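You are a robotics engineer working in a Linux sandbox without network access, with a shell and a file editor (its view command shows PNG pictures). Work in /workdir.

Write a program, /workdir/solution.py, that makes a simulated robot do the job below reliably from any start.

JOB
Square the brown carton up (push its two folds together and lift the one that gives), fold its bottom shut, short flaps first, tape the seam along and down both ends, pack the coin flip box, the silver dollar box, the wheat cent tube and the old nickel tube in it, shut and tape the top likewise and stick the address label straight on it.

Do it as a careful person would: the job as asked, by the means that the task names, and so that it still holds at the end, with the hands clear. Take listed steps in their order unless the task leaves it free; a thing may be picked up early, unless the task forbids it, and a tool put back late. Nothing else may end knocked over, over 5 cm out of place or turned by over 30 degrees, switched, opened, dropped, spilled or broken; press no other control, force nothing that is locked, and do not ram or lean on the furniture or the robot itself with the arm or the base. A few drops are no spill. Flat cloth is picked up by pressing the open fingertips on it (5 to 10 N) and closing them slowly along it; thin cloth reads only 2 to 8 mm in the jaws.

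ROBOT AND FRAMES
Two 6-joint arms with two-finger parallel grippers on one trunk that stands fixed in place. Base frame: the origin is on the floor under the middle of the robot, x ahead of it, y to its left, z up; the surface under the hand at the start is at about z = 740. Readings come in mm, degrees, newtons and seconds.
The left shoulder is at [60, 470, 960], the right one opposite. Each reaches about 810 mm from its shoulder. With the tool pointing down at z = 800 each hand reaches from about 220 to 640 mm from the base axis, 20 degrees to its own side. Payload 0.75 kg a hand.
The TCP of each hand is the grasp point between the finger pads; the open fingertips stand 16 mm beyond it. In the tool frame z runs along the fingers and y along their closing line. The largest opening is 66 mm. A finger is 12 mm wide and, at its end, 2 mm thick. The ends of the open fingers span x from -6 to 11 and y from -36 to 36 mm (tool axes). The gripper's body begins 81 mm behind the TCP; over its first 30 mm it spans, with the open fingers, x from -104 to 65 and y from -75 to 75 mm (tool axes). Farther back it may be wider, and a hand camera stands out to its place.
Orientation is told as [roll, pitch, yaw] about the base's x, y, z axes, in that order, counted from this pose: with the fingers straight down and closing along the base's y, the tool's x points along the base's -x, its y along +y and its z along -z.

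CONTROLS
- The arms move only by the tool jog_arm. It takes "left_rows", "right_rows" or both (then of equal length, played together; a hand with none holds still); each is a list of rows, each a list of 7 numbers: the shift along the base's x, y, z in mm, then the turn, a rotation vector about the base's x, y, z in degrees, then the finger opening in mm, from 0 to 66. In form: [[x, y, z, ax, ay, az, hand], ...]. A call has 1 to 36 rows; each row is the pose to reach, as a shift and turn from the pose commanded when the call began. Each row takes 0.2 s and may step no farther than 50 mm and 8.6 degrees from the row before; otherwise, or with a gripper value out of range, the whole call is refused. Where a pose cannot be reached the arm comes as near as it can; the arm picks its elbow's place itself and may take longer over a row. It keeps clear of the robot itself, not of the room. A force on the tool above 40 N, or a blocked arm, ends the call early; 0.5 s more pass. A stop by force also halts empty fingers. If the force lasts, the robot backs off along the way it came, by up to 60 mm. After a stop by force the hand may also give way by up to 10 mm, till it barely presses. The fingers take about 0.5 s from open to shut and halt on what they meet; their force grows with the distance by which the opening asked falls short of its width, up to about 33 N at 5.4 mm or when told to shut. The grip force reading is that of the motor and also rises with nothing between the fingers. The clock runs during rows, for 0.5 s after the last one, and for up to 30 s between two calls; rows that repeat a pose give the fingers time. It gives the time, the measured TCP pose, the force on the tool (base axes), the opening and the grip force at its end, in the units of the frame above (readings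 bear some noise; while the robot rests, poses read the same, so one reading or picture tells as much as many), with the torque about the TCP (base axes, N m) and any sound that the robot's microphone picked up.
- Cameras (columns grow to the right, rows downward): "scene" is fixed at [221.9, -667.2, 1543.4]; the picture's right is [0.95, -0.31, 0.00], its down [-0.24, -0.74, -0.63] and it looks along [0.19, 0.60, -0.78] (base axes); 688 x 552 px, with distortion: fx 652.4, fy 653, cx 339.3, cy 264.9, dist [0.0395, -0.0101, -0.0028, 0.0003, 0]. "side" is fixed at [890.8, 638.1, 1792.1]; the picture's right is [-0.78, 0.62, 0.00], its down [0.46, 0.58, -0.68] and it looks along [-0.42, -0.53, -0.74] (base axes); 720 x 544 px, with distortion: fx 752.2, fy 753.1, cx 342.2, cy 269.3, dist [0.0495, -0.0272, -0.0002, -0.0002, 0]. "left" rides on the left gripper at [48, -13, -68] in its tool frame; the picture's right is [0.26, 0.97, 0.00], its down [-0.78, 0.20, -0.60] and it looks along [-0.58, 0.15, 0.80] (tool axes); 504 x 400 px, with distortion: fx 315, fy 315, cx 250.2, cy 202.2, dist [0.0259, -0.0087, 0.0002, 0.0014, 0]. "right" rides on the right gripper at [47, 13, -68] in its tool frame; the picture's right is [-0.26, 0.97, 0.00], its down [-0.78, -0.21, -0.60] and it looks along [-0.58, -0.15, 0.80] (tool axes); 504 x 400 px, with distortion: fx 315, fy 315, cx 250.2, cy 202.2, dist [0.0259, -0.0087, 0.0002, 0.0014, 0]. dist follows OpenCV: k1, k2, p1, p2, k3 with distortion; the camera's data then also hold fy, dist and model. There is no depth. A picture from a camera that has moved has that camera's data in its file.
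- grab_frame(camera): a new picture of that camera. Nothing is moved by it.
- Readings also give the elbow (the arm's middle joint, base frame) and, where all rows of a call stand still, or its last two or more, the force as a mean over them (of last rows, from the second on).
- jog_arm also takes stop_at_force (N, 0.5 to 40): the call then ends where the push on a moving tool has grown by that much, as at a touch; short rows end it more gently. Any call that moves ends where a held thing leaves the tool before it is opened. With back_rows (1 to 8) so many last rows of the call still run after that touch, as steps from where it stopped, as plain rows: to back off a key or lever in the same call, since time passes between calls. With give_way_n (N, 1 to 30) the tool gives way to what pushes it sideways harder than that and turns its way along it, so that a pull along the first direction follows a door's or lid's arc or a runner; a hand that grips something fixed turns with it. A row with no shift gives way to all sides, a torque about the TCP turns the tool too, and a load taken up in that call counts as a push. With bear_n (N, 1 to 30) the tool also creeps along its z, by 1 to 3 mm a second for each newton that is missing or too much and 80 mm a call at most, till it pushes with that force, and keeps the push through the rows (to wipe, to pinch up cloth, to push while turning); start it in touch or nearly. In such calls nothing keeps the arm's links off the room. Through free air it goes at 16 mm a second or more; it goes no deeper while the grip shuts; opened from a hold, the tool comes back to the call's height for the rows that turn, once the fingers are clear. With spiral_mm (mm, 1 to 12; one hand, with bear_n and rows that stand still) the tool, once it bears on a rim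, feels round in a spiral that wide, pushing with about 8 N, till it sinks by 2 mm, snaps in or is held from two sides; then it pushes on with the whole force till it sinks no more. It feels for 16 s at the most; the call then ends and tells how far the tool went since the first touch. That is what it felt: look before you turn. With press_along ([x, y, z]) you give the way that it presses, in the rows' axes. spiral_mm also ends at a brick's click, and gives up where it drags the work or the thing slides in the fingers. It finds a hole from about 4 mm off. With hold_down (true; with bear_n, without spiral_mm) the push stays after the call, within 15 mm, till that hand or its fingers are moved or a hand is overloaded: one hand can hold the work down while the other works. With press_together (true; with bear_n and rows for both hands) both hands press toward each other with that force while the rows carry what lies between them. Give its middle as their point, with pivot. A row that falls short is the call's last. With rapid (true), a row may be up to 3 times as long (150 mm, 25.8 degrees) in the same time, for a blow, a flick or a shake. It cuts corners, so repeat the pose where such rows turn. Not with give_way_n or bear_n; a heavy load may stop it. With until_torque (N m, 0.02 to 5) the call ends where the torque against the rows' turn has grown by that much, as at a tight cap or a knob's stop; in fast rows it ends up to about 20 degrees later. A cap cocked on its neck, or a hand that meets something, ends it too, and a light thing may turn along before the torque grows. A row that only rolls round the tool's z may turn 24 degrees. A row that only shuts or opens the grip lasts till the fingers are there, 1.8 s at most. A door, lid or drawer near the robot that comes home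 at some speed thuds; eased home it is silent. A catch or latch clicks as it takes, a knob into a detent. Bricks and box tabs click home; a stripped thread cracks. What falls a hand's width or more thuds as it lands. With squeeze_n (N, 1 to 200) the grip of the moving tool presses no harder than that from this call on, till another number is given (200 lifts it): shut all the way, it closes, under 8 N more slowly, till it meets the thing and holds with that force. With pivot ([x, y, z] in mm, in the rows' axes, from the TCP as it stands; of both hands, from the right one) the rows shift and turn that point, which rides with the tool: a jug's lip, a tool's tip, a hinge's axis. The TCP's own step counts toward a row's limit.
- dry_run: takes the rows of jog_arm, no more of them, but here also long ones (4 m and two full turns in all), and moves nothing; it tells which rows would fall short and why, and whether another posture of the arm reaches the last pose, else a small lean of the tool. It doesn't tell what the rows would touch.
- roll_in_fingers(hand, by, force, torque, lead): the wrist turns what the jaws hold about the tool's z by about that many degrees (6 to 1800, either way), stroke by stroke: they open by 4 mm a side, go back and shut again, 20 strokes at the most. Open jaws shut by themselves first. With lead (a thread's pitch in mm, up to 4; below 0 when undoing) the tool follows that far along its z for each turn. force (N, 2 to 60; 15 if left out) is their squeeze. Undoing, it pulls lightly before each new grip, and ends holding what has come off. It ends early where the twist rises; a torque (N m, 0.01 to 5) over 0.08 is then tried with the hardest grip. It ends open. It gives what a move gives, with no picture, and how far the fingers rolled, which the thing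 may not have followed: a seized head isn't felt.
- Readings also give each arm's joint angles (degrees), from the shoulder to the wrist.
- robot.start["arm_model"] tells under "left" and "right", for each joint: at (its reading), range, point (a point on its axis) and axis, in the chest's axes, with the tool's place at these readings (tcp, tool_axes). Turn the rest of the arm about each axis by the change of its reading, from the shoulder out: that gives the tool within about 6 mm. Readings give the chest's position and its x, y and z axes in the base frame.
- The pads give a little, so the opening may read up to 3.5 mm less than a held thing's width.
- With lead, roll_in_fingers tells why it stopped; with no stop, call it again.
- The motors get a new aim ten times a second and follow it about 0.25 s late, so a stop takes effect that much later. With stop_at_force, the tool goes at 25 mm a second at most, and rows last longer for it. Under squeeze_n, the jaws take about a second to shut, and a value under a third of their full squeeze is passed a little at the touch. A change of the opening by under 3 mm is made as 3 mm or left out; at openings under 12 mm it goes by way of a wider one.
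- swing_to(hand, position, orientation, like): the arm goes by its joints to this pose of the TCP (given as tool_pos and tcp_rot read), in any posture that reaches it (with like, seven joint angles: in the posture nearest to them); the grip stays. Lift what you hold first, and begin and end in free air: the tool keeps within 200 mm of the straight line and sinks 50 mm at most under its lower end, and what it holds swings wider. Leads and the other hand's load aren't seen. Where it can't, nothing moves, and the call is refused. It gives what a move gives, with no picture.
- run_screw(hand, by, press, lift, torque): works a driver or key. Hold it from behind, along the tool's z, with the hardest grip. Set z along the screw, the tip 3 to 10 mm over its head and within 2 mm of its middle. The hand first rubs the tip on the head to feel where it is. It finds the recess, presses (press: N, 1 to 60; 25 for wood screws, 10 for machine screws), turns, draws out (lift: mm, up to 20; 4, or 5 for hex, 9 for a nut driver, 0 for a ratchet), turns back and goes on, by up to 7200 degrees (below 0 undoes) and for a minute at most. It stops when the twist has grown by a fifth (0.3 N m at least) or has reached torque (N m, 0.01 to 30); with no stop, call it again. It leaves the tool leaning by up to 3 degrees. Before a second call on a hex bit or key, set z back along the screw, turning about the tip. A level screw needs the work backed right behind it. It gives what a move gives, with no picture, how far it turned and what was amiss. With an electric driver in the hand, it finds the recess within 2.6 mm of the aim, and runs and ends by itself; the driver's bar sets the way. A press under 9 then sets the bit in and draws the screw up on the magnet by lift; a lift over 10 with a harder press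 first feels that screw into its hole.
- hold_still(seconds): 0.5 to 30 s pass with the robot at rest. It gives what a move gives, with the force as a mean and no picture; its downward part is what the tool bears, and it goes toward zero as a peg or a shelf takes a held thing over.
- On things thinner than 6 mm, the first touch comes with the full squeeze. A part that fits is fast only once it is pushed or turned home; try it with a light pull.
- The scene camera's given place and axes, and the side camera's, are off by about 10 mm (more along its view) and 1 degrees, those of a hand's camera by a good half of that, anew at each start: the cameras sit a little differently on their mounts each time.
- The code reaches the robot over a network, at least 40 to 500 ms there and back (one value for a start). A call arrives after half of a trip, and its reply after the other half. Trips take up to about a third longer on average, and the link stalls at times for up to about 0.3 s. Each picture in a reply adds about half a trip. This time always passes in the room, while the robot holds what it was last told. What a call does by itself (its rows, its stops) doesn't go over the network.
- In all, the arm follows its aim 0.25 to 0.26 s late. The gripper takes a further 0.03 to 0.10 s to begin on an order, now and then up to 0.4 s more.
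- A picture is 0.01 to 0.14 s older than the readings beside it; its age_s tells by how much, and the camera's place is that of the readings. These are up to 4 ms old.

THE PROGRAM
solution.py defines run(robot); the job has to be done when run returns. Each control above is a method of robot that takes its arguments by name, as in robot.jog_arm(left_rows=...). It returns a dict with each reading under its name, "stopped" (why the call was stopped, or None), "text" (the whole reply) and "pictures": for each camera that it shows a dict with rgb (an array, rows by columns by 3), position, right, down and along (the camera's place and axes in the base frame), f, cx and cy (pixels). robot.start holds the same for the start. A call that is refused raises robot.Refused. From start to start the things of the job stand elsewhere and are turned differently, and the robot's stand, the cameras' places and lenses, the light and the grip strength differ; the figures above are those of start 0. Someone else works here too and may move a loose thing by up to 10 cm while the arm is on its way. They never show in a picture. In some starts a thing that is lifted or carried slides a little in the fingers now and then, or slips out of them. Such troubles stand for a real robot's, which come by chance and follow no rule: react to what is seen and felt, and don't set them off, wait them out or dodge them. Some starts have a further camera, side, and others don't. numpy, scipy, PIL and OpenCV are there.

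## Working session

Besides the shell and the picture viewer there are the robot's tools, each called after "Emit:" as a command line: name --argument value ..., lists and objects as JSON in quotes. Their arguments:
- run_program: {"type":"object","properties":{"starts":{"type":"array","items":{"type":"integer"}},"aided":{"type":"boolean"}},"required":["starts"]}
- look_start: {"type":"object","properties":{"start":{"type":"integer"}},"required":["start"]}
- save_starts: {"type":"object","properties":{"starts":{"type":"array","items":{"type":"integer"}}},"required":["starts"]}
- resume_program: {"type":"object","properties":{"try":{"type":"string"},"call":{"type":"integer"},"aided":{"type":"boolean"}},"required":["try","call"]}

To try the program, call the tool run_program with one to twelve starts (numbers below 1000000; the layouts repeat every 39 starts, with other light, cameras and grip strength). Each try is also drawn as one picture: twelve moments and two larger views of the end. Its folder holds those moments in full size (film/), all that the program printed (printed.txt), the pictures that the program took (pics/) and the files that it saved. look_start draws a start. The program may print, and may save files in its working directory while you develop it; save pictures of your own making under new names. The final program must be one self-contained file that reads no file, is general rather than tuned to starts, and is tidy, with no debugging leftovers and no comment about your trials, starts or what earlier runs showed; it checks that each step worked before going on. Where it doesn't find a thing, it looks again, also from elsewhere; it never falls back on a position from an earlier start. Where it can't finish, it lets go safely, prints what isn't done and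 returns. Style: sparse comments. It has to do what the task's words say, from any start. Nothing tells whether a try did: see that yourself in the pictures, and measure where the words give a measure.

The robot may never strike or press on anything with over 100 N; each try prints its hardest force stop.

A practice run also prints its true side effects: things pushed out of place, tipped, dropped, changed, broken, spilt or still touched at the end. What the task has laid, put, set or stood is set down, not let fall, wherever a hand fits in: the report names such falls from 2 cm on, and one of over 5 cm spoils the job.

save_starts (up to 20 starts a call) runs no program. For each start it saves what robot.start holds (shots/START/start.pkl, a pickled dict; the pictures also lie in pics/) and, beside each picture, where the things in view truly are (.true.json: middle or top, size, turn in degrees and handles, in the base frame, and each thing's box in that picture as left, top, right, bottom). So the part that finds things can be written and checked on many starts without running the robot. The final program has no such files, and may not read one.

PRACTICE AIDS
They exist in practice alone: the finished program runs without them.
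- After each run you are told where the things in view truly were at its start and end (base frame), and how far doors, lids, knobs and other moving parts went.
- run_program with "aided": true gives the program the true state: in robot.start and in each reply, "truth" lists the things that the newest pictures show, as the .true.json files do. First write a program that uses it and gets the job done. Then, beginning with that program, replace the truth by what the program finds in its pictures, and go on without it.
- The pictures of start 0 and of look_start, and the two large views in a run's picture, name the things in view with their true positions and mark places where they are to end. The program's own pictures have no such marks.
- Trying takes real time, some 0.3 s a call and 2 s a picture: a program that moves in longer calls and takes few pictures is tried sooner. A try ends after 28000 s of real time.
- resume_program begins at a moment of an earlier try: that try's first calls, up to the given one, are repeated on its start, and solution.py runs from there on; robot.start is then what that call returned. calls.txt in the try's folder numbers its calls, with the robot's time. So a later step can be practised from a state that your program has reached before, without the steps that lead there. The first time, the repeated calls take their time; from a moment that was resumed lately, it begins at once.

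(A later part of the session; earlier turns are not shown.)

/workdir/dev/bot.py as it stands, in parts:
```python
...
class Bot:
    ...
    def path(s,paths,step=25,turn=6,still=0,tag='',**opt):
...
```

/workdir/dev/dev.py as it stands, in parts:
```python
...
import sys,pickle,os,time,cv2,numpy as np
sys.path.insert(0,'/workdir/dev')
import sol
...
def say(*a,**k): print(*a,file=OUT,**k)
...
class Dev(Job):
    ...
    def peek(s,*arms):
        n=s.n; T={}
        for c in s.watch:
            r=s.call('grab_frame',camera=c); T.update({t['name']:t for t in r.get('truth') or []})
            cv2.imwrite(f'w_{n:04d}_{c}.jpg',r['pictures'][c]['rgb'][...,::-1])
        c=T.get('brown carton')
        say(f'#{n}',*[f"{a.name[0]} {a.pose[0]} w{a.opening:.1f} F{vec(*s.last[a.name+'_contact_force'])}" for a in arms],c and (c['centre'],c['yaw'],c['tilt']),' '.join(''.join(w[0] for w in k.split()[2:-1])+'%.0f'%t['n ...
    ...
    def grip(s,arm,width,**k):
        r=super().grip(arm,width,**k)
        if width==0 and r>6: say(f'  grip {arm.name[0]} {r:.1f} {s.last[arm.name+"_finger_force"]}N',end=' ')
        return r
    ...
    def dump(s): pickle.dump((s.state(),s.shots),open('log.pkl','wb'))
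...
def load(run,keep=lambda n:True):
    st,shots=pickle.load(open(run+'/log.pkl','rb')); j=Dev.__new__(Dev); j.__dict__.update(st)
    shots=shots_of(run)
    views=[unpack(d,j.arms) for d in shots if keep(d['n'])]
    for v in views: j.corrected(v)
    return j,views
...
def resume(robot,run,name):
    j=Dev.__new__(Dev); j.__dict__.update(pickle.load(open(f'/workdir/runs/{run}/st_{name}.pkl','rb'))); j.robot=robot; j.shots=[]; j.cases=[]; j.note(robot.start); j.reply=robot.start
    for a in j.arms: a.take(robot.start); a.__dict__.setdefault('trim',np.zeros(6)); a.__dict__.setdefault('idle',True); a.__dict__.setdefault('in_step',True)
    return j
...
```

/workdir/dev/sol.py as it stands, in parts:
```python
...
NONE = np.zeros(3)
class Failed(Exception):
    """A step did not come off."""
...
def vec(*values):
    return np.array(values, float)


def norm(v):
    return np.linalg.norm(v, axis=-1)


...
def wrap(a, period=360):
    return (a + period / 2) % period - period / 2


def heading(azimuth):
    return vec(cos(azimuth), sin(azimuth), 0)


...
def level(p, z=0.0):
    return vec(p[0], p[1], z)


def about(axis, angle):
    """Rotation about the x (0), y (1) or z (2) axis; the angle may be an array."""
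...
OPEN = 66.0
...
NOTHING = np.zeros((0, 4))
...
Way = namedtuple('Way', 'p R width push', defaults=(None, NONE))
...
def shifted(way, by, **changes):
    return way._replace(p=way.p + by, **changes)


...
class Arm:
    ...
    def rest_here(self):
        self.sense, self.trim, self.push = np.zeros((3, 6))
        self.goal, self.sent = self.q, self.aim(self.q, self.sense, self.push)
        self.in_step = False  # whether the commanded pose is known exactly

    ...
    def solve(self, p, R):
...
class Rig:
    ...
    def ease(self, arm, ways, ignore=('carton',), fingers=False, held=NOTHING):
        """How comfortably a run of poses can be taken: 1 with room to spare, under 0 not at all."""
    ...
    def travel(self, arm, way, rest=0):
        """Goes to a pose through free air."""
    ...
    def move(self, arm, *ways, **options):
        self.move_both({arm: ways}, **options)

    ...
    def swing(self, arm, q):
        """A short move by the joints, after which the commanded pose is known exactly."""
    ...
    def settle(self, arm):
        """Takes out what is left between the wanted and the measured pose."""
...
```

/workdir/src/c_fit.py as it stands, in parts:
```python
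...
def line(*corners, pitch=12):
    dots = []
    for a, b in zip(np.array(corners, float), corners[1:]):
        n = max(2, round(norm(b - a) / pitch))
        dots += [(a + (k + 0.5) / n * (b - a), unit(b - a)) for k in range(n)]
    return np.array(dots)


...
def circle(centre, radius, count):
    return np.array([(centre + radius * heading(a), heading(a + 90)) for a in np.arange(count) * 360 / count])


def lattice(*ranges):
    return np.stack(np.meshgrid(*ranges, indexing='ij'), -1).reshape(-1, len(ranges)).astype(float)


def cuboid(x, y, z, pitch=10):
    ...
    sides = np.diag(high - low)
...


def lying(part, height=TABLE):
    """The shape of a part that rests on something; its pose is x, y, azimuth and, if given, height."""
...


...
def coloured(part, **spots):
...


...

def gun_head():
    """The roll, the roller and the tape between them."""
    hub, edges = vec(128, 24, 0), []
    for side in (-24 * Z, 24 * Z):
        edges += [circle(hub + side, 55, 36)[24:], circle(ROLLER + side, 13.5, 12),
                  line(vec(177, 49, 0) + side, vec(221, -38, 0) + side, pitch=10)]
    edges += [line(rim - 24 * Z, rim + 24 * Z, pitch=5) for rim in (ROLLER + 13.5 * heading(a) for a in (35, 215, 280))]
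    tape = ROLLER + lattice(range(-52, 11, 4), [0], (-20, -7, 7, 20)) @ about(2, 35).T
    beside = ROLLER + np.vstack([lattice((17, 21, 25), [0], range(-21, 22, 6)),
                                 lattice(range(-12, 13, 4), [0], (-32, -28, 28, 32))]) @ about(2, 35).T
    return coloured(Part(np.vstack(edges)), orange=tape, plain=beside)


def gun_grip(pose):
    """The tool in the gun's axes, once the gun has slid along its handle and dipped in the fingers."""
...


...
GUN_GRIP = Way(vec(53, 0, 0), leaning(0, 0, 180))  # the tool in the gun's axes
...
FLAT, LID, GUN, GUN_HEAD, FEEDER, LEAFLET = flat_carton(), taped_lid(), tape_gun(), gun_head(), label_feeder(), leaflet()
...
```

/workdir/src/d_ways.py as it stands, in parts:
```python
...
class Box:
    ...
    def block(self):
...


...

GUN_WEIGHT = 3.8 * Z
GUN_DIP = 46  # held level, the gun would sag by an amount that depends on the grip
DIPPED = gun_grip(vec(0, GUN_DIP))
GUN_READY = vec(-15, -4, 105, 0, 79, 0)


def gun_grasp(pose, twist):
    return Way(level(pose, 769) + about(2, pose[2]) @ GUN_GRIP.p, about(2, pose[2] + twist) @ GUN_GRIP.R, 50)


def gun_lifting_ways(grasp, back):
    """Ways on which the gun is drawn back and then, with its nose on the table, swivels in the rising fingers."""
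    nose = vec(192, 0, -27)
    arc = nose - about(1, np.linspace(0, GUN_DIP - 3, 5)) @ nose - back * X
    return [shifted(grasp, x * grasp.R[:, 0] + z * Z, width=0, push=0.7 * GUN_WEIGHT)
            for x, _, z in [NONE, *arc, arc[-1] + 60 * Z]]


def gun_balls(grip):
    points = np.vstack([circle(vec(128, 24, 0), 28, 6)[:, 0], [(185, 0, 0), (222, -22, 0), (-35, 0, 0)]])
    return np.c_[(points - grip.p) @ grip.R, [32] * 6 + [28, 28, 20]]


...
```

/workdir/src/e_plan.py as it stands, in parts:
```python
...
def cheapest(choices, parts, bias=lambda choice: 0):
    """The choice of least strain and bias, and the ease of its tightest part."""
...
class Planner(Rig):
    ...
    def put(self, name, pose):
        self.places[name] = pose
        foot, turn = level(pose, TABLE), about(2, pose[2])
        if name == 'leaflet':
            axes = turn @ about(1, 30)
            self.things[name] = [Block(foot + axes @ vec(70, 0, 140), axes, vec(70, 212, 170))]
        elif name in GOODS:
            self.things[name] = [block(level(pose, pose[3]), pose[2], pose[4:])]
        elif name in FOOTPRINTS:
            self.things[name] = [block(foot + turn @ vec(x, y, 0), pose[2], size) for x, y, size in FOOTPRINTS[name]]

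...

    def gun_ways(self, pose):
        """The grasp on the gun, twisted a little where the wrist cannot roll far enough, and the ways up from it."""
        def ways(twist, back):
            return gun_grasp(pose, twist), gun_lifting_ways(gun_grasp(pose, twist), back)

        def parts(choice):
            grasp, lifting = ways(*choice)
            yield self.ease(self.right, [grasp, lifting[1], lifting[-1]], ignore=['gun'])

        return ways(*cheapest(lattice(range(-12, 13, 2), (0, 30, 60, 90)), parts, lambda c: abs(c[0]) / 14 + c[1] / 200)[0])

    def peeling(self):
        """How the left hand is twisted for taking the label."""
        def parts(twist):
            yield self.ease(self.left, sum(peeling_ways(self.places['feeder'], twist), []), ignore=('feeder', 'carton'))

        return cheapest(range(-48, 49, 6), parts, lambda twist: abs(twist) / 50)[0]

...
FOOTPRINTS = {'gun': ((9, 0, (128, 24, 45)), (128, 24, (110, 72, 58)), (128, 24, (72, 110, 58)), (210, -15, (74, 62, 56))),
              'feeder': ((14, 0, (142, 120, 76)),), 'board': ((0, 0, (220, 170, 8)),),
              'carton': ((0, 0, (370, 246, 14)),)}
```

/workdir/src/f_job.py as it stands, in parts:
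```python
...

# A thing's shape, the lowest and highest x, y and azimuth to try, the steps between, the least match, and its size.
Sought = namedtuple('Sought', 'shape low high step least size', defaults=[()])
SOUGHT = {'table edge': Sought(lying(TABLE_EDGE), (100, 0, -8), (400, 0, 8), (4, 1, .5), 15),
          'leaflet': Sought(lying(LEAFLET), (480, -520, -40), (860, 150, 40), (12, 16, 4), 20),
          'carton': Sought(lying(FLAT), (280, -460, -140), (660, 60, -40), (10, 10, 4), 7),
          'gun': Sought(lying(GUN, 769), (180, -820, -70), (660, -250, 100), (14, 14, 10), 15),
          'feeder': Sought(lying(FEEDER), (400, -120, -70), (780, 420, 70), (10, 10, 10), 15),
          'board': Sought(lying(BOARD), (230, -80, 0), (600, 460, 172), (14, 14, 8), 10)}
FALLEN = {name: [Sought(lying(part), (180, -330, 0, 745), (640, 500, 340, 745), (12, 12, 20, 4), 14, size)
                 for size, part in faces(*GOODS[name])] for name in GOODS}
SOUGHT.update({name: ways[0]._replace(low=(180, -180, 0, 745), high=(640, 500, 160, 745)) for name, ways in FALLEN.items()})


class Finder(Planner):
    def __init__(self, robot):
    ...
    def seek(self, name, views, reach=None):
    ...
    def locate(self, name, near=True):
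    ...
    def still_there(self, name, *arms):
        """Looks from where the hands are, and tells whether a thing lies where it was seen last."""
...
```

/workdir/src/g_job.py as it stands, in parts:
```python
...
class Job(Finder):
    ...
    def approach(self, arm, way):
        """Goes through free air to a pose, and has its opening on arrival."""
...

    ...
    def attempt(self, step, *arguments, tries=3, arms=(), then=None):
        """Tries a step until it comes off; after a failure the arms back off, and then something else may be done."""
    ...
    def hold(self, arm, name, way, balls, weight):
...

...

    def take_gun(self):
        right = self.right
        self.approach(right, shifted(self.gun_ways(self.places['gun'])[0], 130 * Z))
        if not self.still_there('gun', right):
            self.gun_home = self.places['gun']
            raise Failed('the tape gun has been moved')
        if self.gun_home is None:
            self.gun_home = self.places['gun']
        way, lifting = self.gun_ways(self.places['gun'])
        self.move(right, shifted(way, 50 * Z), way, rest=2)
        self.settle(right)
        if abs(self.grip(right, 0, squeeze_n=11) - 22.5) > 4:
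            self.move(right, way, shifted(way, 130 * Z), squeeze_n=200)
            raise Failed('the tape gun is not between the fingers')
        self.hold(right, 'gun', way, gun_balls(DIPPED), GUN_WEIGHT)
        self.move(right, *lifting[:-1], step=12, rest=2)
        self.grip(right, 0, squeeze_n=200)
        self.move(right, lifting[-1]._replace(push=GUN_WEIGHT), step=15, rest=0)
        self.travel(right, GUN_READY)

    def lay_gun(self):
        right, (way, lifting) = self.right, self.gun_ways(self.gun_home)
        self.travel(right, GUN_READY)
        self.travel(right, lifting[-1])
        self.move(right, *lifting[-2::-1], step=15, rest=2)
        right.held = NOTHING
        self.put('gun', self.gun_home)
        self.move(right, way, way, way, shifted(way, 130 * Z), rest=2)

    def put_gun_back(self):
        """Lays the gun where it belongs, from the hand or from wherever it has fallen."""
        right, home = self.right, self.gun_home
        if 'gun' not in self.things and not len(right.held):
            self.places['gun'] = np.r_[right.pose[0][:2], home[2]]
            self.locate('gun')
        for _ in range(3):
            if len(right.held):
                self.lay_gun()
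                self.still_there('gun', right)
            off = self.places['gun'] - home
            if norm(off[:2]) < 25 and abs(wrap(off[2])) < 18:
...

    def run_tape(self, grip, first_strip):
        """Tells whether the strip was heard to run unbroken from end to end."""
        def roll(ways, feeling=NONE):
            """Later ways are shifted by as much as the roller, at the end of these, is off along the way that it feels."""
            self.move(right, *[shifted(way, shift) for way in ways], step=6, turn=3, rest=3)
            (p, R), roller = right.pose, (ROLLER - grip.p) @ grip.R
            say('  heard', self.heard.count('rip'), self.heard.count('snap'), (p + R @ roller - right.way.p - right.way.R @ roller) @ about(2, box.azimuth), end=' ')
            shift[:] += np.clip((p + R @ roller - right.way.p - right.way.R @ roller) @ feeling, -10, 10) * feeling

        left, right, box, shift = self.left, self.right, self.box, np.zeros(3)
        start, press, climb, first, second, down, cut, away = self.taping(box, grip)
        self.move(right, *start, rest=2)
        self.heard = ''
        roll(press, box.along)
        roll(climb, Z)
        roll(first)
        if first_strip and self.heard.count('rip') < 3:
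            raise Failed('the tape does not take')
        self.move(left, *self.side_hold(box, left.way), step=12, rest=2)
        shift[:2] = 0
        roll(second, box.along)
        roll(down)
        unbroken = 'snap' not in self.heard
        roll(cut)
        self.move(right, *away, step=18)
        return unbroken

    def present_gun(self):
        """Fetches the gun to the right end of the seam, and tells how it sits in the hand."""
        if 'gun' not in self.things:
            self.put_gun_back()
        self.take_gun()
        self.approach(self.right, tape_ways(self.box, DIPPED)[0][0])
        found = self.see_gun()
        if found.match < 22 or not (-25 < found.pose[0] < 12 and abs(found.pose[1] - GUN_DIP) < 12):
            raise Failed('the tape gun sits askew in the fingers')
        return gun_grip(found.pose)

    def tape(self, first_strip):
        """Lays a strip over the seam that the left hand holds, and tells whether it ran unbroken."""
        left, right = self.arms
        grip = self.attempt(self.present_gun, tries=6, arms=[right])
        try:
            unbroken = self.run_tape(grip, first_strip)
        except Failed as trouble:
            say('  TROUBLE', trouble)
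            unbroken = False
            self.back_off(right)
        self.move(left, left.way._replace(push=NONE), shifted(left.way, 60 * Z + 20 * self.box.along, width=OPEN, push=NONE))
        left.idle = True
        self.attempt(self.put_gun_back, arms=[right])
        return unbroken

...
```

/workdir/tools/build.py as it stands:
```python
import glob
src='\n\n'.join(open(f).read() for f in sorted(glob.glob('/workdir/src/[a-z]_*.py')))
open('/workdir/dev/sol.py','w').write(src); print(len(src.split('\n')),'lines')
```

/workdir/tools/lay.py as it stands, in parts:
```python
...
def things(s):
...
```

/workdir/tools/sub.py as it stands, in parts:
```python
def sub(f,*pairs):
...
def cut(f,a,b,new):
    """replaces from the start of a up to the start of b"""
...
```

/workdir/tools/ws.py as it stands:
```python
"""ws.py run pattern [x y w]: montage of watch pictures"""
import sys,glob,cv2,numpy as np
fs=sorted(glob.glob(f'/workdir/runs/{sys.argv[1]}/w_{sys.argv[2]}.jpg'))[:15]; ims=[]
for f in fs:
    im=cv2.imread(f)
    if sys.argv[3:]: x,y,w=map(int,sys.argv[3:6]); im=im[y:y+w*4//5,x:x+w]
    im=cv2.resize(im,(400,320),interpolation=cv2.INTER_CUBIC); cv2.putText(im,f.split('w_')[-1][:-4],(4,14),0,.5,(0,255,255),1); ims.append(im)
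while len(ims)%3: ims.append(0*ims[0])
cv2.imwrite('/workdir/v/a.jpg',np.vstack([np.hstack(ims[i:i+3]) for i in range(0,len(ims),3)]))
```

View /workdir/v/a.jpg

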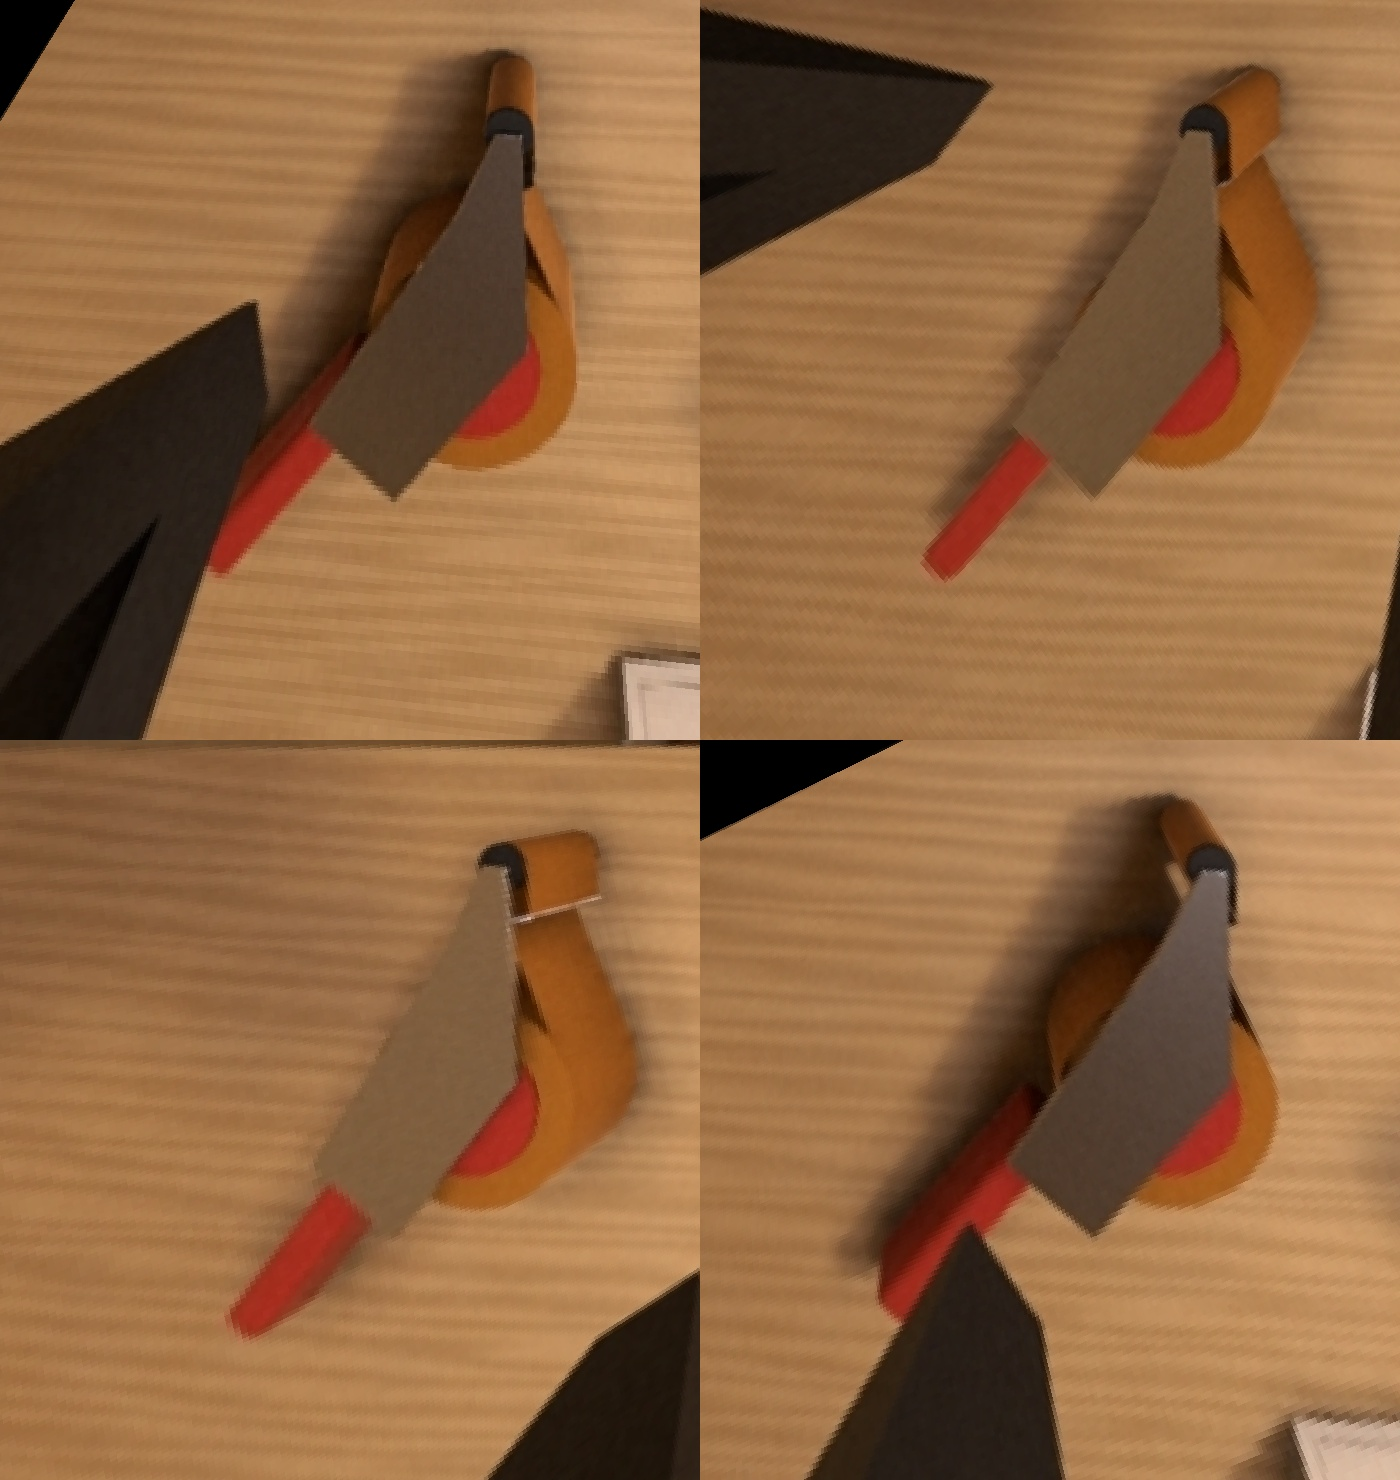

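```bash
cd /workdir; python3 - <<'E'
import sys; sys.path.insert(0,'tools')
from sub import *
sub('src/c_fit.py','''def gun_head():''','''def overturned_gun():
    """The gun with its side plate up, which covers most of the roll."""
    handle, hub = cuboid((-52, 52), (-10, 10), (-14, 14)), vec(128, -24, 25)
    plate = line(*[(x, y, 28) for x, y in ((52, 12), (51, -40), (152, -42), (231, 26), (224, 36), (52, 12))])
    return coloured(handle._replace(dots=np.vstack([handle.dots, plate, circle(hub, 55, 28)[16:26], circle(hub, 38, 24)[15:22]])),
                    red=np.vstack([lattice(range(-40, 45, 12), [0], [14]), circle(hub, 29, 16)[11:14, 0]]),
                    orange=circle(hub, 47, 16)[10:15, 0], plain=lattice((110, 140, 170), (-15, 5), [28]))


def gun_head():''')
sub('src/f_job.py',"(660, -250, 100), (14, 14, 10), 15),","(660, -250, 100), (14, 14, 10), 15, [1]),",
"""SOUGHT.update({name: ways[0]._replace(low=(180, -180, 0, 745), high=(640, 500, 160, 745)) for name, ways in FALLEN.items()})
""","""SOUGHT.update({name: ways[0]._replace(low=(180, -180, 0, 745), high=(640, 500, 160, 745)) for name, ways in FALLEN.items()})
FALLEN['gun'] = [SOUGHT['gun']._replace(shape=shape, low=(180, -820, -180), high=(720, -100, 170), size=[face])
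                 for shape, face in ((lying(GUN, 769), 1), (lying(overturned_gun(), 765), -1))]
""","the least match, and its size.","the least match, and its size\n# (for the gun: 1 as it should lie, -1 overturned).")
cut('src/d_ways.py','GUN_WEIGHT = 3.8 * Z','def gun_balls(grip):','''GUN_WEIGHT = 3.8 * Z
GUN_DIP = 46  # held level, the gun would sag by an amount that depends on the grip
DIPPED = gun_grip(vec(0, GUN_DIP))
# By the face that is up: where on its handle the gun is held, how it dips, the grip, a posture to pass through, and
# the hand's turn for laying it down. Overturned, it hangs loosely from the handle's end and swings through.
Carry = namedtuple('Carry', 'along dip squeeze posture turn')
CARRIES = {1: Carry(0, GUN_DIP, 200, vec(-15, -4, 105, 0, 79, 0), 0), -1: Carry(-68, 87, 11, vec(-5, 0, 92, 0, 118, 0), 180)}


def gun_lifting_ways(pose, carry, twist, back):
    """The grasp, and ways on which the gun is drawn back and then, with its nose on the table, swivels in the rising fingers."""
    along, a = GUN_GRIP.p[0] + carry.along, heading(pose[2])
    grasp = Way(level(pose, 769) + along * a, about(2, pose[2] + twist) @ GUN_GRIP.R, 50)
    nose = vec(245 - along, 0, -27)
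    arc = nose - about(1, np.linspace(0, carry.dip - 3, carry.dip // 9)) @ nose - back * X
    return grasp, [shifted(grasp, x * a + z * Z, width=0, push=0.7 * GUN_WEIGHT) for x, _, z in [NONE, *arc, arc[-1] + 60 * Z]]


''')
cut('src/e_plan.py','    def gun_ways(self, pose):','    def peeling(self):','''    def gun_ways(self, pose, carry, turn=0):
        """The grasp on the gun, twisted a little where the wrist cannot roll far enough, and the ways up from it."""
        def ways(twist, back):
            return gun_lifting_ways(pose, carry, turn + twist, back)

        def parts(choice):
            grasp, lifting = ways(*choice)
            yield self.ease(self.right, [grasp, lifting[1], lifting[-1]], ignore=['gun'])

        return ways(*cheapest(lattice(range(-12, 13, 2), range(0, 121, 30)), parts, lambda c: abs(c[0]) / 14 + c[1] / 200)[0])

''')
sub('src/e_plan.py',"""            self.things[name] = [block(foot + turn @ vec(x, y, 0), pose[2], size) for x, y, size in FOOTPRINTS[name]]""",
"""            face = pose[3] if name == 'gun' else 1
            self.things[name] = [block(foot + turn @ vec(x, face * y, 0), pose[2], size) for x, y, size in FOOTPRINTS[name]]""")
cut('src/g_job.py','    def take_gun(self):','    def run_tape(self','''    def take_gun(self):
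        right, face = self.right, self.places['gun'][3]
        carry = CARRIES[face]
        self.approach(right, shifted(self.gun_ways(self.places['gun'], carry)[0], 130 * Z))
        moved = not self.still_there('gun', right)
        if self.gun_home is None or moved and 'gun' not in self.fallen:
            self.gun_home = self.places['gun']
        if moved:
            raise Failed('the tape gun has been moved')
        way, lifting = self.gun_ways(self.places['gun'], carry)
        self.move(right, shifted(way, 50 * Z), way, rest=2)
        self.settle(right)
        if abs(self.grip(right, 0, squeeze_n=11) - 22.5) > 4:
            self.move(right, way, shifted(way, 130 * Z), squeeze_n=200)
            raise Failed('the tape gun is not between the fingers')
        self.hold(right, 'gun', way, gun_balls(gun_grip(vec(carry.along, carry.dip))) * (1, face, 1, 1), GUN_WEIGHT)
        self.move(right, *lifting[:-1], step=12, rest=2)
        self.grip(right, 0, squeeze_n=carry.squeeze)
        self.move(right, lifting[-1]._replace(push=GUN_WEIGHT), step=15, rest=0)
        self.travel(right, carry.posture)

    def lay_gun(self):
        right, carry = self.right, CARRIES[self.places['gun'][3]]
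        way, lifting = self.gun_ways(self.gun_home, carry, carry.turn)
        self.travel(right, carry.posture)
        self.travel(right, lifting[-1])
        self.move(right, *lifting[-2::-1], step=15, rest=2)
        right.held = NOTHING
        self.put('gun', self.gun_home)
        self.move(right, way, way, way, shifted(way, 130 * Z), rest=2, squeeze_n=200)

    def put_gun_back(self):
        """Lays the gun where it belongs, from the hand or from wherever it has fallen."""
        right, home = self.right, self.gun_home
        if 'gun' not in self.things and not len(right.held):
            self.fallen.add('gun')
            self.places['gun'] = np.r_[right.pose[0][:2], home[2:]]
            self.locate('gun')
        for _ in range(3):
            if len(right.held):
                self.lay_gun()
                self.still_there('gun', right)
            off = self.places['gun'] - home
            if norm(off[:2]) < 25 and abs(wrap(off[2])) < 18 and not off[3]:
                return self.fallen.discard('gun')
            self.fallen.add('gun')
            self.take_gun()
        self.lay_gun()

''')
sub('src/g_job.py',"""        if 'gun' not in self.things:
            self.put_gun_back()""","""        if 'gun' not in self.things or self.places['gun'][3] < 0:
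            self.put_gun_back()""","self.attempt(self.put_gun_back, arms=[right])","self.attempt(self.put_gun_back, tries=5, arms=[right])")
E
grep -n "gun" src/e_plan.py tools/fake.py dev/dev.py | cut -c1-200; python3 tools/build.py
cd /tmp; cat > /tmp/t4.py <<'E'
import pickle,sys,re,glob
sys.path.insert(0,'/workdir/dev')
from dev import *
j,V=load('/workdir/runs/111_start145',lambda k:203<k<=221)
j.fallen.add('gun'); j.places['gun']=vec(402,-541,0,1)
for n,reach in ((4,130),(8,None),(12,None)):
    t=time.time(); f=j.seek('gun',V[:n],reach); print(f,time.time()-t)
j.put('gun',f.pose)
for pose,turn in ((f.pose,0),(j.gun_home,180)):
    g,L=j.gun_ways(pose,CARRIES[-1],turn)
    print(j.ease(j.right,[g,L[1],L[-1]],ignore=['gun']))
    for w in [g]+L: print(w.p,j.right.solve(w.p,w.R))
E
python3 /tmp/t4.py
```

```text
src/e_plan.py:53:            face = pose[3] if name == 'gun' else 1
src/e_plan.py:78:        return self.ease(self.right, runs[0] + runs[2][::3] + runs[3][2:] + runs[4][:6] + runs[7], ('carton', 'gun'), held=gun_balls(grip))
src/e_plan.py:81:        """Runs of the gun, which leans a little where the arm cannot hold it upright."""
src/e_plan.py:84:            raise Failed('the tape gun cannot be led along the seam')
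src/e_plan.py:107:    def gun_ways(self, pose, carry, turn=0):
src/e_plan.py:108:        """The grasp on the gun, twisted a little where the wrist cannot roll far enough, and the ways up from it."""
src/e_plan.py:110:            return gun_lifting_ways(pose, carry, turn + twist, back)
src/e_plan.py:114:            yield self.ease(self.right, [grasp, lifting[1], lifting[-1]], ignore=['gun'])
src/e_plan.py:222:FOOTPRINTS = {'gun': ((9, 0, (128, 24, 45)), (128, 24, (110, 72, 58)), (128, 24, (72, 110, 58)), (210, -15, (74, 62, 56))),
tools/fake.py:23:            ig=('table',) if 'travel' in w else ('table','carton','board')+('gun','feeder')*('open_sheet' not in w)+tuple(GOODS)*('take_good' in w or 'set_down' in w)
tools/fake.py:37:        if width==0: a.opening={'pinch':2.4,'take_gun':22}.get(f.function) or f.frame.f_locals['pose'][5]-1
tools/fake.py:49:    def see_gun(s): s.pics+=2; return Found(vec(-6,50),1,40)
dev/dev.py:90:    def see_gun(s):
dev/dev.py:91:        f=super().see_gun(); t=s.truth.get('red tape gun'); say('   true gun tilt',t and (t['tilt'],s.n-t['n'])); return f
dev/dev.py:127:    return {'carton':lambda:tr('brown carton',75),'gun':lambda:tr('red tape gun',key='handles'),'feeder':lambda:tr('address label',0,90),'board':lambda:tr('goods board'),'leaflet':lambd
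2408 lines
Found(pose=array([ 494.8, -645.9,  140.8,   -1. ]), score=np.float32(14408.0), match=np.float32(37.326424)) 6.0075438022613525
Found(pose=array([ 493.6, -645.5,  140.9,   -1. ]), score=np.float32(27246.0), match=np.float32(35.384415)) 16.55046272277832
Found(pose=array([ 495.7, -645.5,  141.8,   -1. ]), score=np.float32(36657.0), match=np.float32(31.600863)) 21.713830709457397
1
[ 507.4 -654.8  769. ] [-22.4  41.1  85.2   0.   53.7  15.8]
[ 507.4 -654.8  769. ] [-22.4  41.1  85.2   0.   53.7  15.8]
[ 507.4 -654.8  769. ] [-22.4  41.1  85.2   0.   53.7  15.8]
[ 500.2 -649.   815.9] [-22.1  34.6  87.    0.   58.4  16.1]
[ 486.3 -638.1  860.4] [-21.5  27.5  89.9   0.   62.6  16.7]
[ 466.2 -622.3  900.9] [-20.6  20.   93.6   0.   66.3  17.6]
[ 440.8 -602.3  936. ] [-19.2  12.2  98.2   0.   69.6  19. ]
[ 410.7 -578.6  964.7] [-17.2   4.  103.5   0.   72.5  21. ]
[ 377.  -552.1  985.9] [-14.5  -4.2 109.2   0.   75.   23.7]
[ 340.8 -523.6  999. ] [-10.8 -12.5 115.4   0.   77.1  27.4]
[ 303.4 -494.2 1003.4] [ -5.7 -20.7 121.9   0.   78.8  32.5]
[ 303.4 -494.2 1063.4] [ -5.7 -21.7 111.3   0.   90.5  32.5]
0.48379249224857335
[ 329.1 -606.3  769. ] [-26.9  17.8 131.6  -0.   30.6 -19. ]
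[ 329.1 -606.3  769. ] [-26.9  17.8 131.6  -0.   30.6 -19. ]
[ 240.  -593.9  769. ] [-34.5   8.9 149.   -0.   22.1 -26.6]
[ 249.2 -595.2  815.9] [-33.5  -1.1 146.   -0.   35.2 -25.6]
[ 266.7 -597.6  860.4] [-31.7  -6.9 139.9  -0.   47.  -23.8]
[ 291.9 -601.1  900.9] [-29.5  -8.4 131.7  -0.   56.7 -21.6]
[ 324.  -605.6  936. ] [-27.2  -6.5 121.9  -0.   64.6 -19.3]
[ 362.  -610.9  964.7] [-25.   -2.  110.9  -0.   71.1 -17.1]
[ 404.4 -616.8  985.9] [-23.1   4.3  98.9  -0.   76.8 -15.2]
[ 450.  -623.1  999. ] [-21.4  12.2  85.8  -0.   82.  -13.5]
[ 497.2 -629.6 1003.4] [-20.1  21.5  71.1  -0.   87.4 -12.2]
[ 497.2 -629.6 1063.4] [-20.1  22.3  58.4  -0.   99.3 -12.2]
```

```bash
cd /workdir; python3 tools/build.py; cat > solution.py <<'X'
import sys; sys.path.insert(0,'/workdir/dev')
from dev import *
def run(robot):
    j=resume(robot,'111_start145','t184'); j.n=203
    j.gun_home=np.r_[j.gun_home,1]; j.places['gun']=np.r_[j.places['gun'],1]
    for a in j.arms:
        a.rest_here(); a.held=NOTHING; a.idle=True; a.width=OPEN; j.swing(a,a.goal)
    mv=j.move
    def move(arm,*ways,**k):
        if len(arm.held) and len(ways)>4:
            for i in range(0,len(ways),3):
                mv(arm,*ways[i:i+3],**k); j.watch=('side',); j.peek(arm); j.watch=()
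        else:
            mv(arm,*ways,**k)
            if len(arm.held): j.watch=('side',); j.peek(arm); j.watch=()
    j.move=move
    try: j.attempt(j.put_gun_back,tries=3,arms=[j.right])
    except Exception:
        import traceback; say(traceback.format_exc()[-700:])
    del j.move; j.dump()
X
```

```text
2408 lines
```

Emit:
resume_program --try "111_start145" --call 203 --aided true

```text
start 145: the program ran to its end; ended at 644 s after 50 calls; force stops 0; side effects: none; picture: runs/112_start145/film.png
truly, at the start (base frame, mm): brown carton middle [396.0, -164.0, 742.0], turned -71.0 degrees; coin flip box middle [298.0, 253.0, 768.0], turned 86.0 degrees; brown carton inside top [356.0, -178.0, 818.0], turned -71.0 degrees; silver dollar box middle [390.0, 247.0, 761.0], turned 86.0 degrees; wheat cent tube middle [333.0, 107.0, 762.0], turned 86.0 degrees; old nickel tube middle [336.0, 167.0, 762.0], turned 86.0 degrees; address label middle [524.0, 65.0, 815.0], turned -69.0 degrees; goods board middle [338.0, 189.0, 744.0], turned 86.0 degrees; label feeder middle [548.0, 74.0, 777.0], turned -69.0 degrees; brown carton left bottom flap middle [307.0, -158.0, 748.0], turned to 0.0 degrees (shut 90.0, open 0.0); brown carton left wall middle [385.0, -131.0, 748.0], turned to 2.0 degrees (shut 90.0, open 0.0); brown carton front bottom flap middle [315.0, -192.0, 742.0], turned to 0.0 degrees (shut 90.0, open 0.0); brown carton left top flap middle [463.0, -104.0, 748.0], turned to 0.0 degrees (shut 90.0, open 0.0); brown carton front top flap middle [478.0, -136.0, 742.0], turned to 0.0 degrees (shut 90.0, open 0.0); brown carton back wall middle [445.0, -306.0, 751.0], turned to 178.0 degrees (shut 90.0, open 0.0); brown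 carton back bottom flap middle [364.0, -334.0, 751.0], turned to 0.0 degrees (shut 90.0, open 0.0)
truly, at the end (base frame, mm): brown carton middle [495.0, -122.0, 864.0], turned 127.0 degrees; coin flip box middle [298.0, 253.0, 768.0], turned 86.0 degrees; brown carton inside top [433.0, -168.0, 906.0], turned 127.0 degrees; silver dollar box middle [390.0, 247.0, 761.0], turned 86.0 degrees; wheat cent tube middle [333.0, 107.0, 762.0], turned 86.0 degrees; old nickel tube middle [336.0, 167.0, 762.0], turned 86.0 degrees; address label middle [524.0, 65.0, 815.0], turned -69.0 degrees; brown carton right bottom flap middle [386.0, -107.0, 908.0], turned to 90.4 degrees (shut 90.0, open 0.0); brown carton front bottom flap middle [464.0, -145.0, 912.0], turned to 90.3 degrees (shut 90.0, open 0.0); brown carton right wall middle [364.0, -76.0, 864.0], turned to 87.5 degrees (shut 90.0, open 0.0); brown carton back bottom flap middle [398.0, -186.0, 912.0], turned to 90.1 degrees (shut 90.0, open 0.0); red tape gun middle [429.0, -603.0, 769.0], turned -8.0 degrees; brown carton left bottom flap middle [477.0, -224.0, 907.0], turned to 92.0 degrees (shut 90.0, open 0.0); brown carton back wall middle [368.0, -209.0, 864.0], turned to 92.5 degrees (shut 90.0, open 0.0); brown carton right top flap middle [364.0, -76.0, 782.0], turned to -0.0 degrees (shut 90.0, open 0.0); brown carton front top flap middle [494.0, -122.0, 778.0], turned to 1.1 degrees (shut 90.0, open 0.0)
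truly, parts that move: brown carton left bottom flap turns from 90 (shut) to 0 (open) degrees: 0 at the start, -2.7 to 155.4 on the way, 92 at the end; brown carton left wall turns from 90 (shut) to 0 (open) degrees: 2 at the start, 2 to 135 on the way, 87.5 at the end; brown carton front bottom flap turns from 90 (shut) to 0 (open) degrees: 0 at the start, -2.6 to 90.4 on the way, 90.3 at the end; brown carton left top flap turns from 90 (shut) to 0 (open) degrees: 0 at the start, 0 to 0 on the way, -0 at the end; brown carton front top flap turns from 90 (shut) to 0 (open) degrees: 0 at the start, 0 to 5.1 on the way, 1.1 at the end; brown carton back wall turns from 90 (shut) to 0 (open) degrees: 178 at the start, 45 to 178 on the way, 92.5 at the end; brown carton back bottom flap turns from 90 (shut) to 0 (open) degrees: 0 at the start, -1.7 to 90.4 on the way, 90.1 at the end; brown carton back top flap turns from 90 (shut) to 0 (open) degrees: 0 at the start, -3.9 to 0.7 on the way, -0.3 at the end
```

```bash
cd /workdir; cut -c1-150 runs/112_start145/out.txt; python3 tools/ws.py 112_start145 '*_side' 330 0 330
```

```text
#212 gun [ 217.8 -589.4   79.8   -1. ] m5 err  MISSED
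#219 gun [ 492.3 -645.9  140.4   -1. ] m29 err  
#224 gun [ 495.1 -648.4  141.8   -1. ] m37 err [ 8.1 -3.4  0.8] 
  grip r 22.0 8.8N #227 r [ 500.  -653.5  816.1] w22.0 F[ 6.5 -2.  -5.3] ([495.0, -122.0, 864.0], 127.0, 90) rb90 fb90 r88 bb90 lb92 b92 rt-0 ft1
#229 r [ 440.4 -606.4  935.9] w22.0 F[ 5.6 -1.7 -3.6] ([495.0, -122.0, 864.0], 127.0, 90) rb90 fb90 r88 bb90 lb92 b92 rt-0 ft1
#231 r [ 341.6 -528.7  998. ] w22.0 F[ 4.7 -1.6 -1.6] ([495.0, -122.0, 864.0], 127.0, 90) rb90 fb90 r88 bb90 lb92 b92 rt-0 ft1
#233 r [ 303.4 -498.6 1002.2] w22.0 F[ 2.8 -0.7 -3.5] ([495.0, -122.0, 864.0], 127.0, 90) rb90 fb90 r88 bb90 lb92 b92 rt-0 ft1
#235 r [ 303.2 -498.5 1002.1] w22.0 F[ 3.9  0.3 -3.4] ([495.0, -122.0, 864.0], 127.0, 90) rb90 fb90 r88 bb90 lb92 b92 rt-0 ft1
  grip r 22.0 10.2N #237 r [ 303.5 -498.3 1062.5] w22.0 F[ 1.  -0.4 -6.8] ([495.0, -122.0, 864.0], 127.0, 90) rb90 fb90 r88 bb90 lb92 b92 rt-0 ft1
#242 r [ 405.2 -616.   986.7] w23.2 F[ 5.6 -2.1 -1.6] ([495.0, -122.0, 864.0], 127.0, 90) rb90 fb90 r88 bb90 lb92 b92 rt-0 ft1
#244 r [ 292.7 -602.4  901.5] w23.6 F[ 4.5 -2.3 -2.5] ([495.0, -122.0, 864.0], 127.0, 90) rb90 fb90 r88 bb90 lb92 b92 rt-0 ft1
#246 r [ 241.3 -596.9  771.4] w22.4 F[-0.7 -1.8  8.9] ([495.0, -122.0, 864.0], 127.0, 90) rb90 fb90 r88 bb90 lb92 b92 rt-0 ft1
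#248 r [ 329.4 -606.6  771.5] w22.0 F[-5.3  2.   6.4] ([495.0, -122.0, 864.0], 127.0, 90) rb90 fb90 r88 bb90 lb92 b92 rt-0 ft1
#253 gun [ 343.8 -608.5   -6.7    1. ] m47 err [ 9.8 -1.5  1.3] 
```

View /workdir/v/a.jpg

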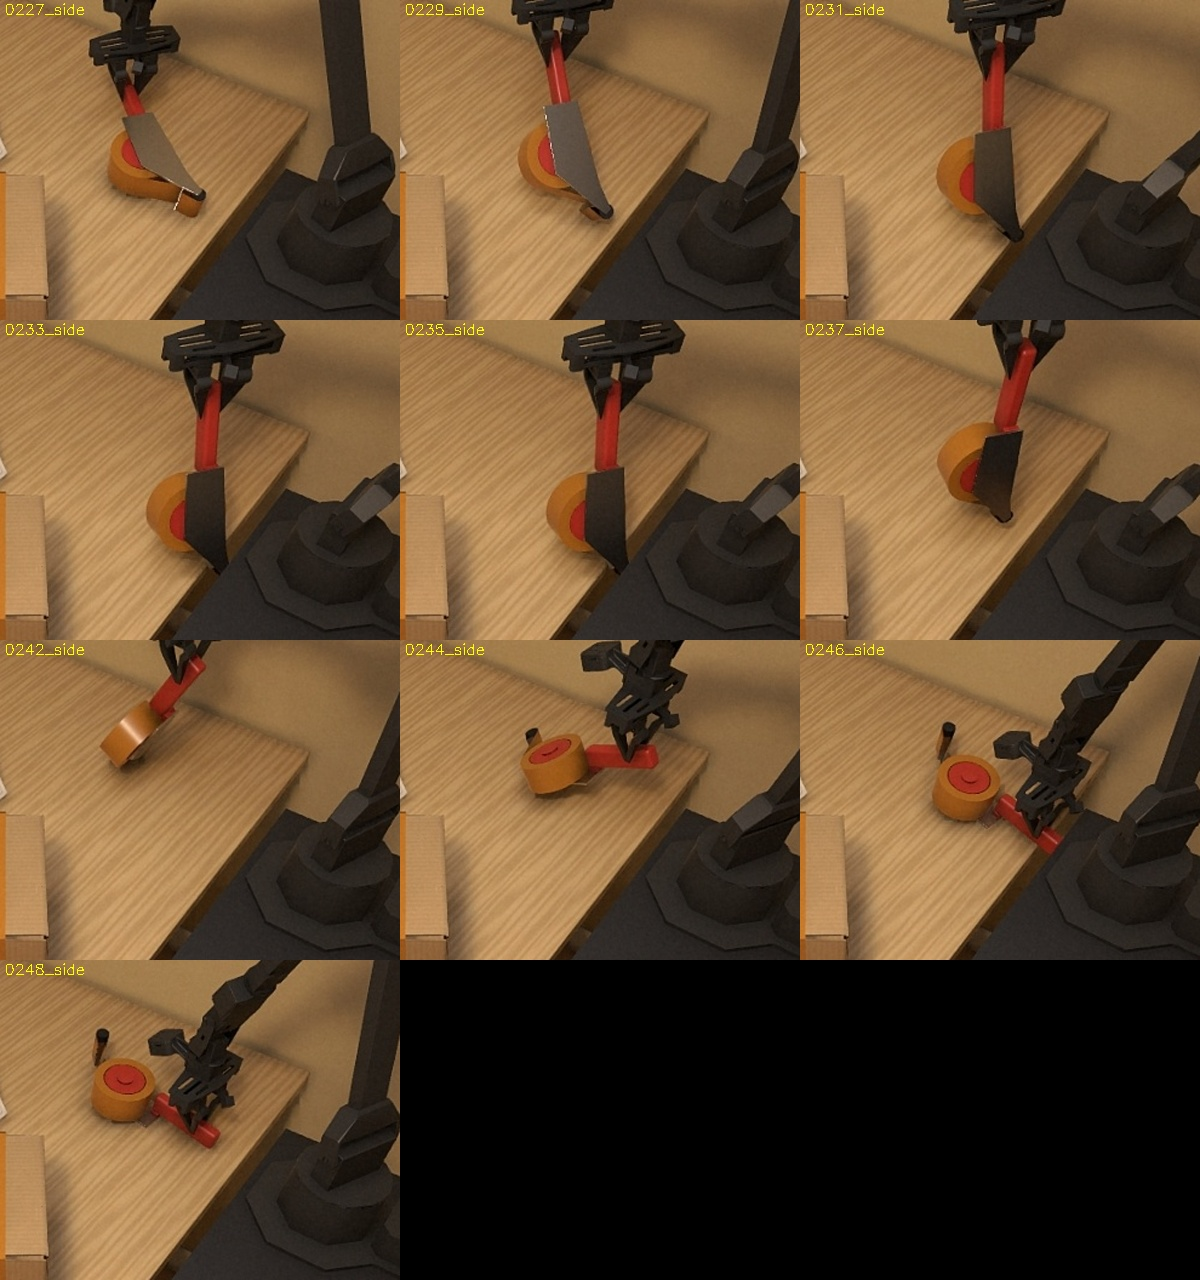

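```bash
cd /workdir; cat tools/fake.py tools/fakeall.sh; grep -n "GOODS" src/*.py | cut -c1-170
```

```text
"""runs the job's logic without the simulator: the arms go where they are told, and things are where they should be"""
import sys,inspect,traceback; sys.path.insert(0,'/workdir/dev')
import os; os.chdir('/tmp')
from dev import *
import sol
L=pickle.load(open('/workdir/dev/layouts.pkl','rb'))
class F(Job):
    def __init__(s,n,seed=0):
        super().__init__(Fake(n)); s.n=n; s.rows={}; s.pics=0; s.calls=0; s.rng=np.random.default_rng(seed+n); s.log=[]; s.tight={}
    def where(s):
        return [f.function for f in inspect.stack(0) if f.filename.endswith('sol.py')]
    def call(s,control,**k):
        s.calls+=1; w=s.where()
        key='look' if 'view_from' in w else 'park' if 'park' in w else 'travel' if 'travel' in w else 'work'
        s.rows[key]=s.rows.get(key,0)+len(k.get('left_rows') or k.get('right_rows') or ())*.2+.7
        if 'rows' in ''.join(k): s.heard+='rip '*4
        return dict(stopped=None,text='')
    def check(s,reply,arms): pass
    def play(s,steps,rest=0,**k):
        w=s.where()
        for a,run in steps.items():
            q=np.array([r[0] for r in run])
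            ig=('table',) if 'travel' in w else ('table','carton','board')+('gun','feeder')*('open_sheet' not in w)+tuple(GOODS)*('take_good' in w or 'set_down' in w)
            if 'carton' in s.things or 1:
                r=s.room(a,q,a.width,ig,alone=True).min(); o=s.apart(a,q).min() if len(steps)==1 else 99
                name=next((f for f in w if f not in('play','move','move_both','travel','approach','grip','lift','settle')),'park')
                if r<-3:
                    name+='>'+min((k for k in s.things if k not in ig),key=lambda k:s.room(a,q,a.width,[x for x in s.things if x!=k],alone=True).min())[:7]
                pass
                if r<-3: s.tight[name+'.'+a.name[0]+'T'*('travel' in w)]=min(round(r),s.tight.get(name+'.'+a.name[0]+'T'*('travel' in w),0))
                if o<0: s.tight[name+'.arms']=min(round(o),s.tight.get(name+'.arms',0))
        super().play(steps,rest,**k)
        for a in steps: a.read=a.goal-a.offset; a.opening=a.width
    def swing(s,a,q): super().swing(a,q); a.read=a.goal
    def grip(s,a,width,**k):
        super().grip(a,width,**k); f=inspect.stack(0)[1]
        if width==0: a.opening={'pinch':2.4,'take_gun':22}.get(f.function) or f.frame.f_locals['pose'][5]-1
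        return a.opening
    def picture(s,name): s.pics+=1
    def survey(s):
        for k,v in L[s.n].items():
            if k=='carton': v=np.r_[(level(v)+75*heading(v[2]))[:2],v[2]]
            s.put('table edge' if k=='edge' else k,np.r_[v,GOODS[k][1]] if k in GOODS else v)
        for a in s.arms: a.read=a.goal=PARKED[a.name]; a.rest_here()
    def recognise(s,name,views,reach=None):
        if name=='carton' and 'locate' in s.where(): s.put(name,s.squaring_place(s.places[name],s.place)[0])
        s.put(name,s.places[name]); return True
    def squaring(s,pose,leans=None): r=super().squaring(pose,leans); s.lean=(np.array(r[0])-(pose[2],0,0)).round(),round(float(r[1]),2); return r
    def see_gun(s): s.pics+=2; return Found(vec(-6,50),1,40)
    def see_roll(s):
        next(s.looks(level(s.box.rim,TABLE+100),s.arms,420)); s.quarters=2; s.note_box(np.r_[s.place+s.rng.normal(size=3)*(5,5,3),90,0,0,0,0],UPRIGHT)
    def seen_inside(s,name):
        assert s.view_from(s.right,s.box.at(0,0,-90),dip=80); return True
    def label_on_feeder(s): s.pics+=3; return False
    def see_label(s): s.see_box(s.box,taped=True); return vec(0,-24,0)
    def tape_shares(s):
        s.see_box(shut(s.box),taped=True); b=s.box; p=b.at(-112,0,-12); a=s.right
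        if not s.view_from(a,p,np.clip(wrap(b.azimuth-azimuth_of(p-a.shoulder)),-70,70),270,40): s.log.append('NOVIEW')
        P,R=a.way[:2]; s.log.append('cos%.2f'%(unit(P+R@vec(47,13,-68)-p)@-b.along))
        return 1,1,1
def fit_box(views,e,reach,taped):
    w=J.where(); pose=e.pose.copy()
    if 'stand_up' in w or 'flip' in w: pose[:3]+=J.rng.normal(size=3)*(5,5,3)
    return Found(pose,1,25)
sol.fit_box=fit_box
sol.search=lambda views,shape,grid,*a,**k: Found(np.r_[J.sleeve[:3],88],1,25)
for n in map(int,sys.argv[1:]) if sys.argv[1:] else range(39):
    J=F(n); sol.say=lambda *a,**k: J.log.append(' '.join(map(str,a))+' @'+'/'.join(f'{f.name}:{f.lineno}' for f in traceback.extract_tb(sys.exc_info()[2])[1:3] or traceback.extract_tb(sys.exc_info()[2]))) if 'TROUBLE' in a[0] else 0; t=time.time(); end='ok'
    try:
        for w,step in J.steps(): step()
    except Failed as e: end=f'FAILED {w}: {e}'
    except Exception: end=traceback.format_exc()
    print(n,end,round(sum(J.rows.values())),J.place,J.twist,J.lean,J.tight,*dict.fromkeys(J.log),flush=True)
cd /workdir; python3 tools/build.py >/dev/null; export OMP_NUM_THREADS=1
python3 tools/fake.py $(seq 0 2 38) > /tmp/f0.txt 2>&1 & python3 tools/fake.py $(seq 1 2 38) > /tmp/f1.txt 2>&1; wait; cat /tmp/f0.txt /tmp/f1.txt | grep -E "^[0-9]" | sort -n | tr -d "'" | cut -c1-330
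src/c_fit.py:271:GOODS = {'old nickel tube': ('blue', (85, 28, 28)), 'wheat cent tube': ('red', (85, 28, 28)),
src/e_plan.py:50:        elif name in GOODS:
src/e_plan.py:138:            for name in GOODS:
src/f_job.py:21:                 for size, part in faces(*GOODS[name])] for name in GOODS}
src/f_job.py:104:        if found.match < SOUGHT[name].least or name in GOODS and not shows(views, name, top_of(found.pose)):
src/f_job.py:155:            if norm(off[:2]) < 12 and abs(wrap(off[2], 90 if name in GOODS else 360)) < 8:
src/f_job.py:284:    say('  shows', name, [np.sum(view.colour(GOODS[name][0], 1)[view.pixels(points)] > 25) for view in views]) if len(views) == 1 else 0
src/f_job.py:285:    return any(np.sum(view.colour(GOODS[name][0], 1)[view.pixels(points)] > 25) >= 6 for view in views)
src/g_job.py:511:        tubes, flip_box, dollar_box = list(GOODS)[:2], 'coin flip box', 'silver dollar box'
```

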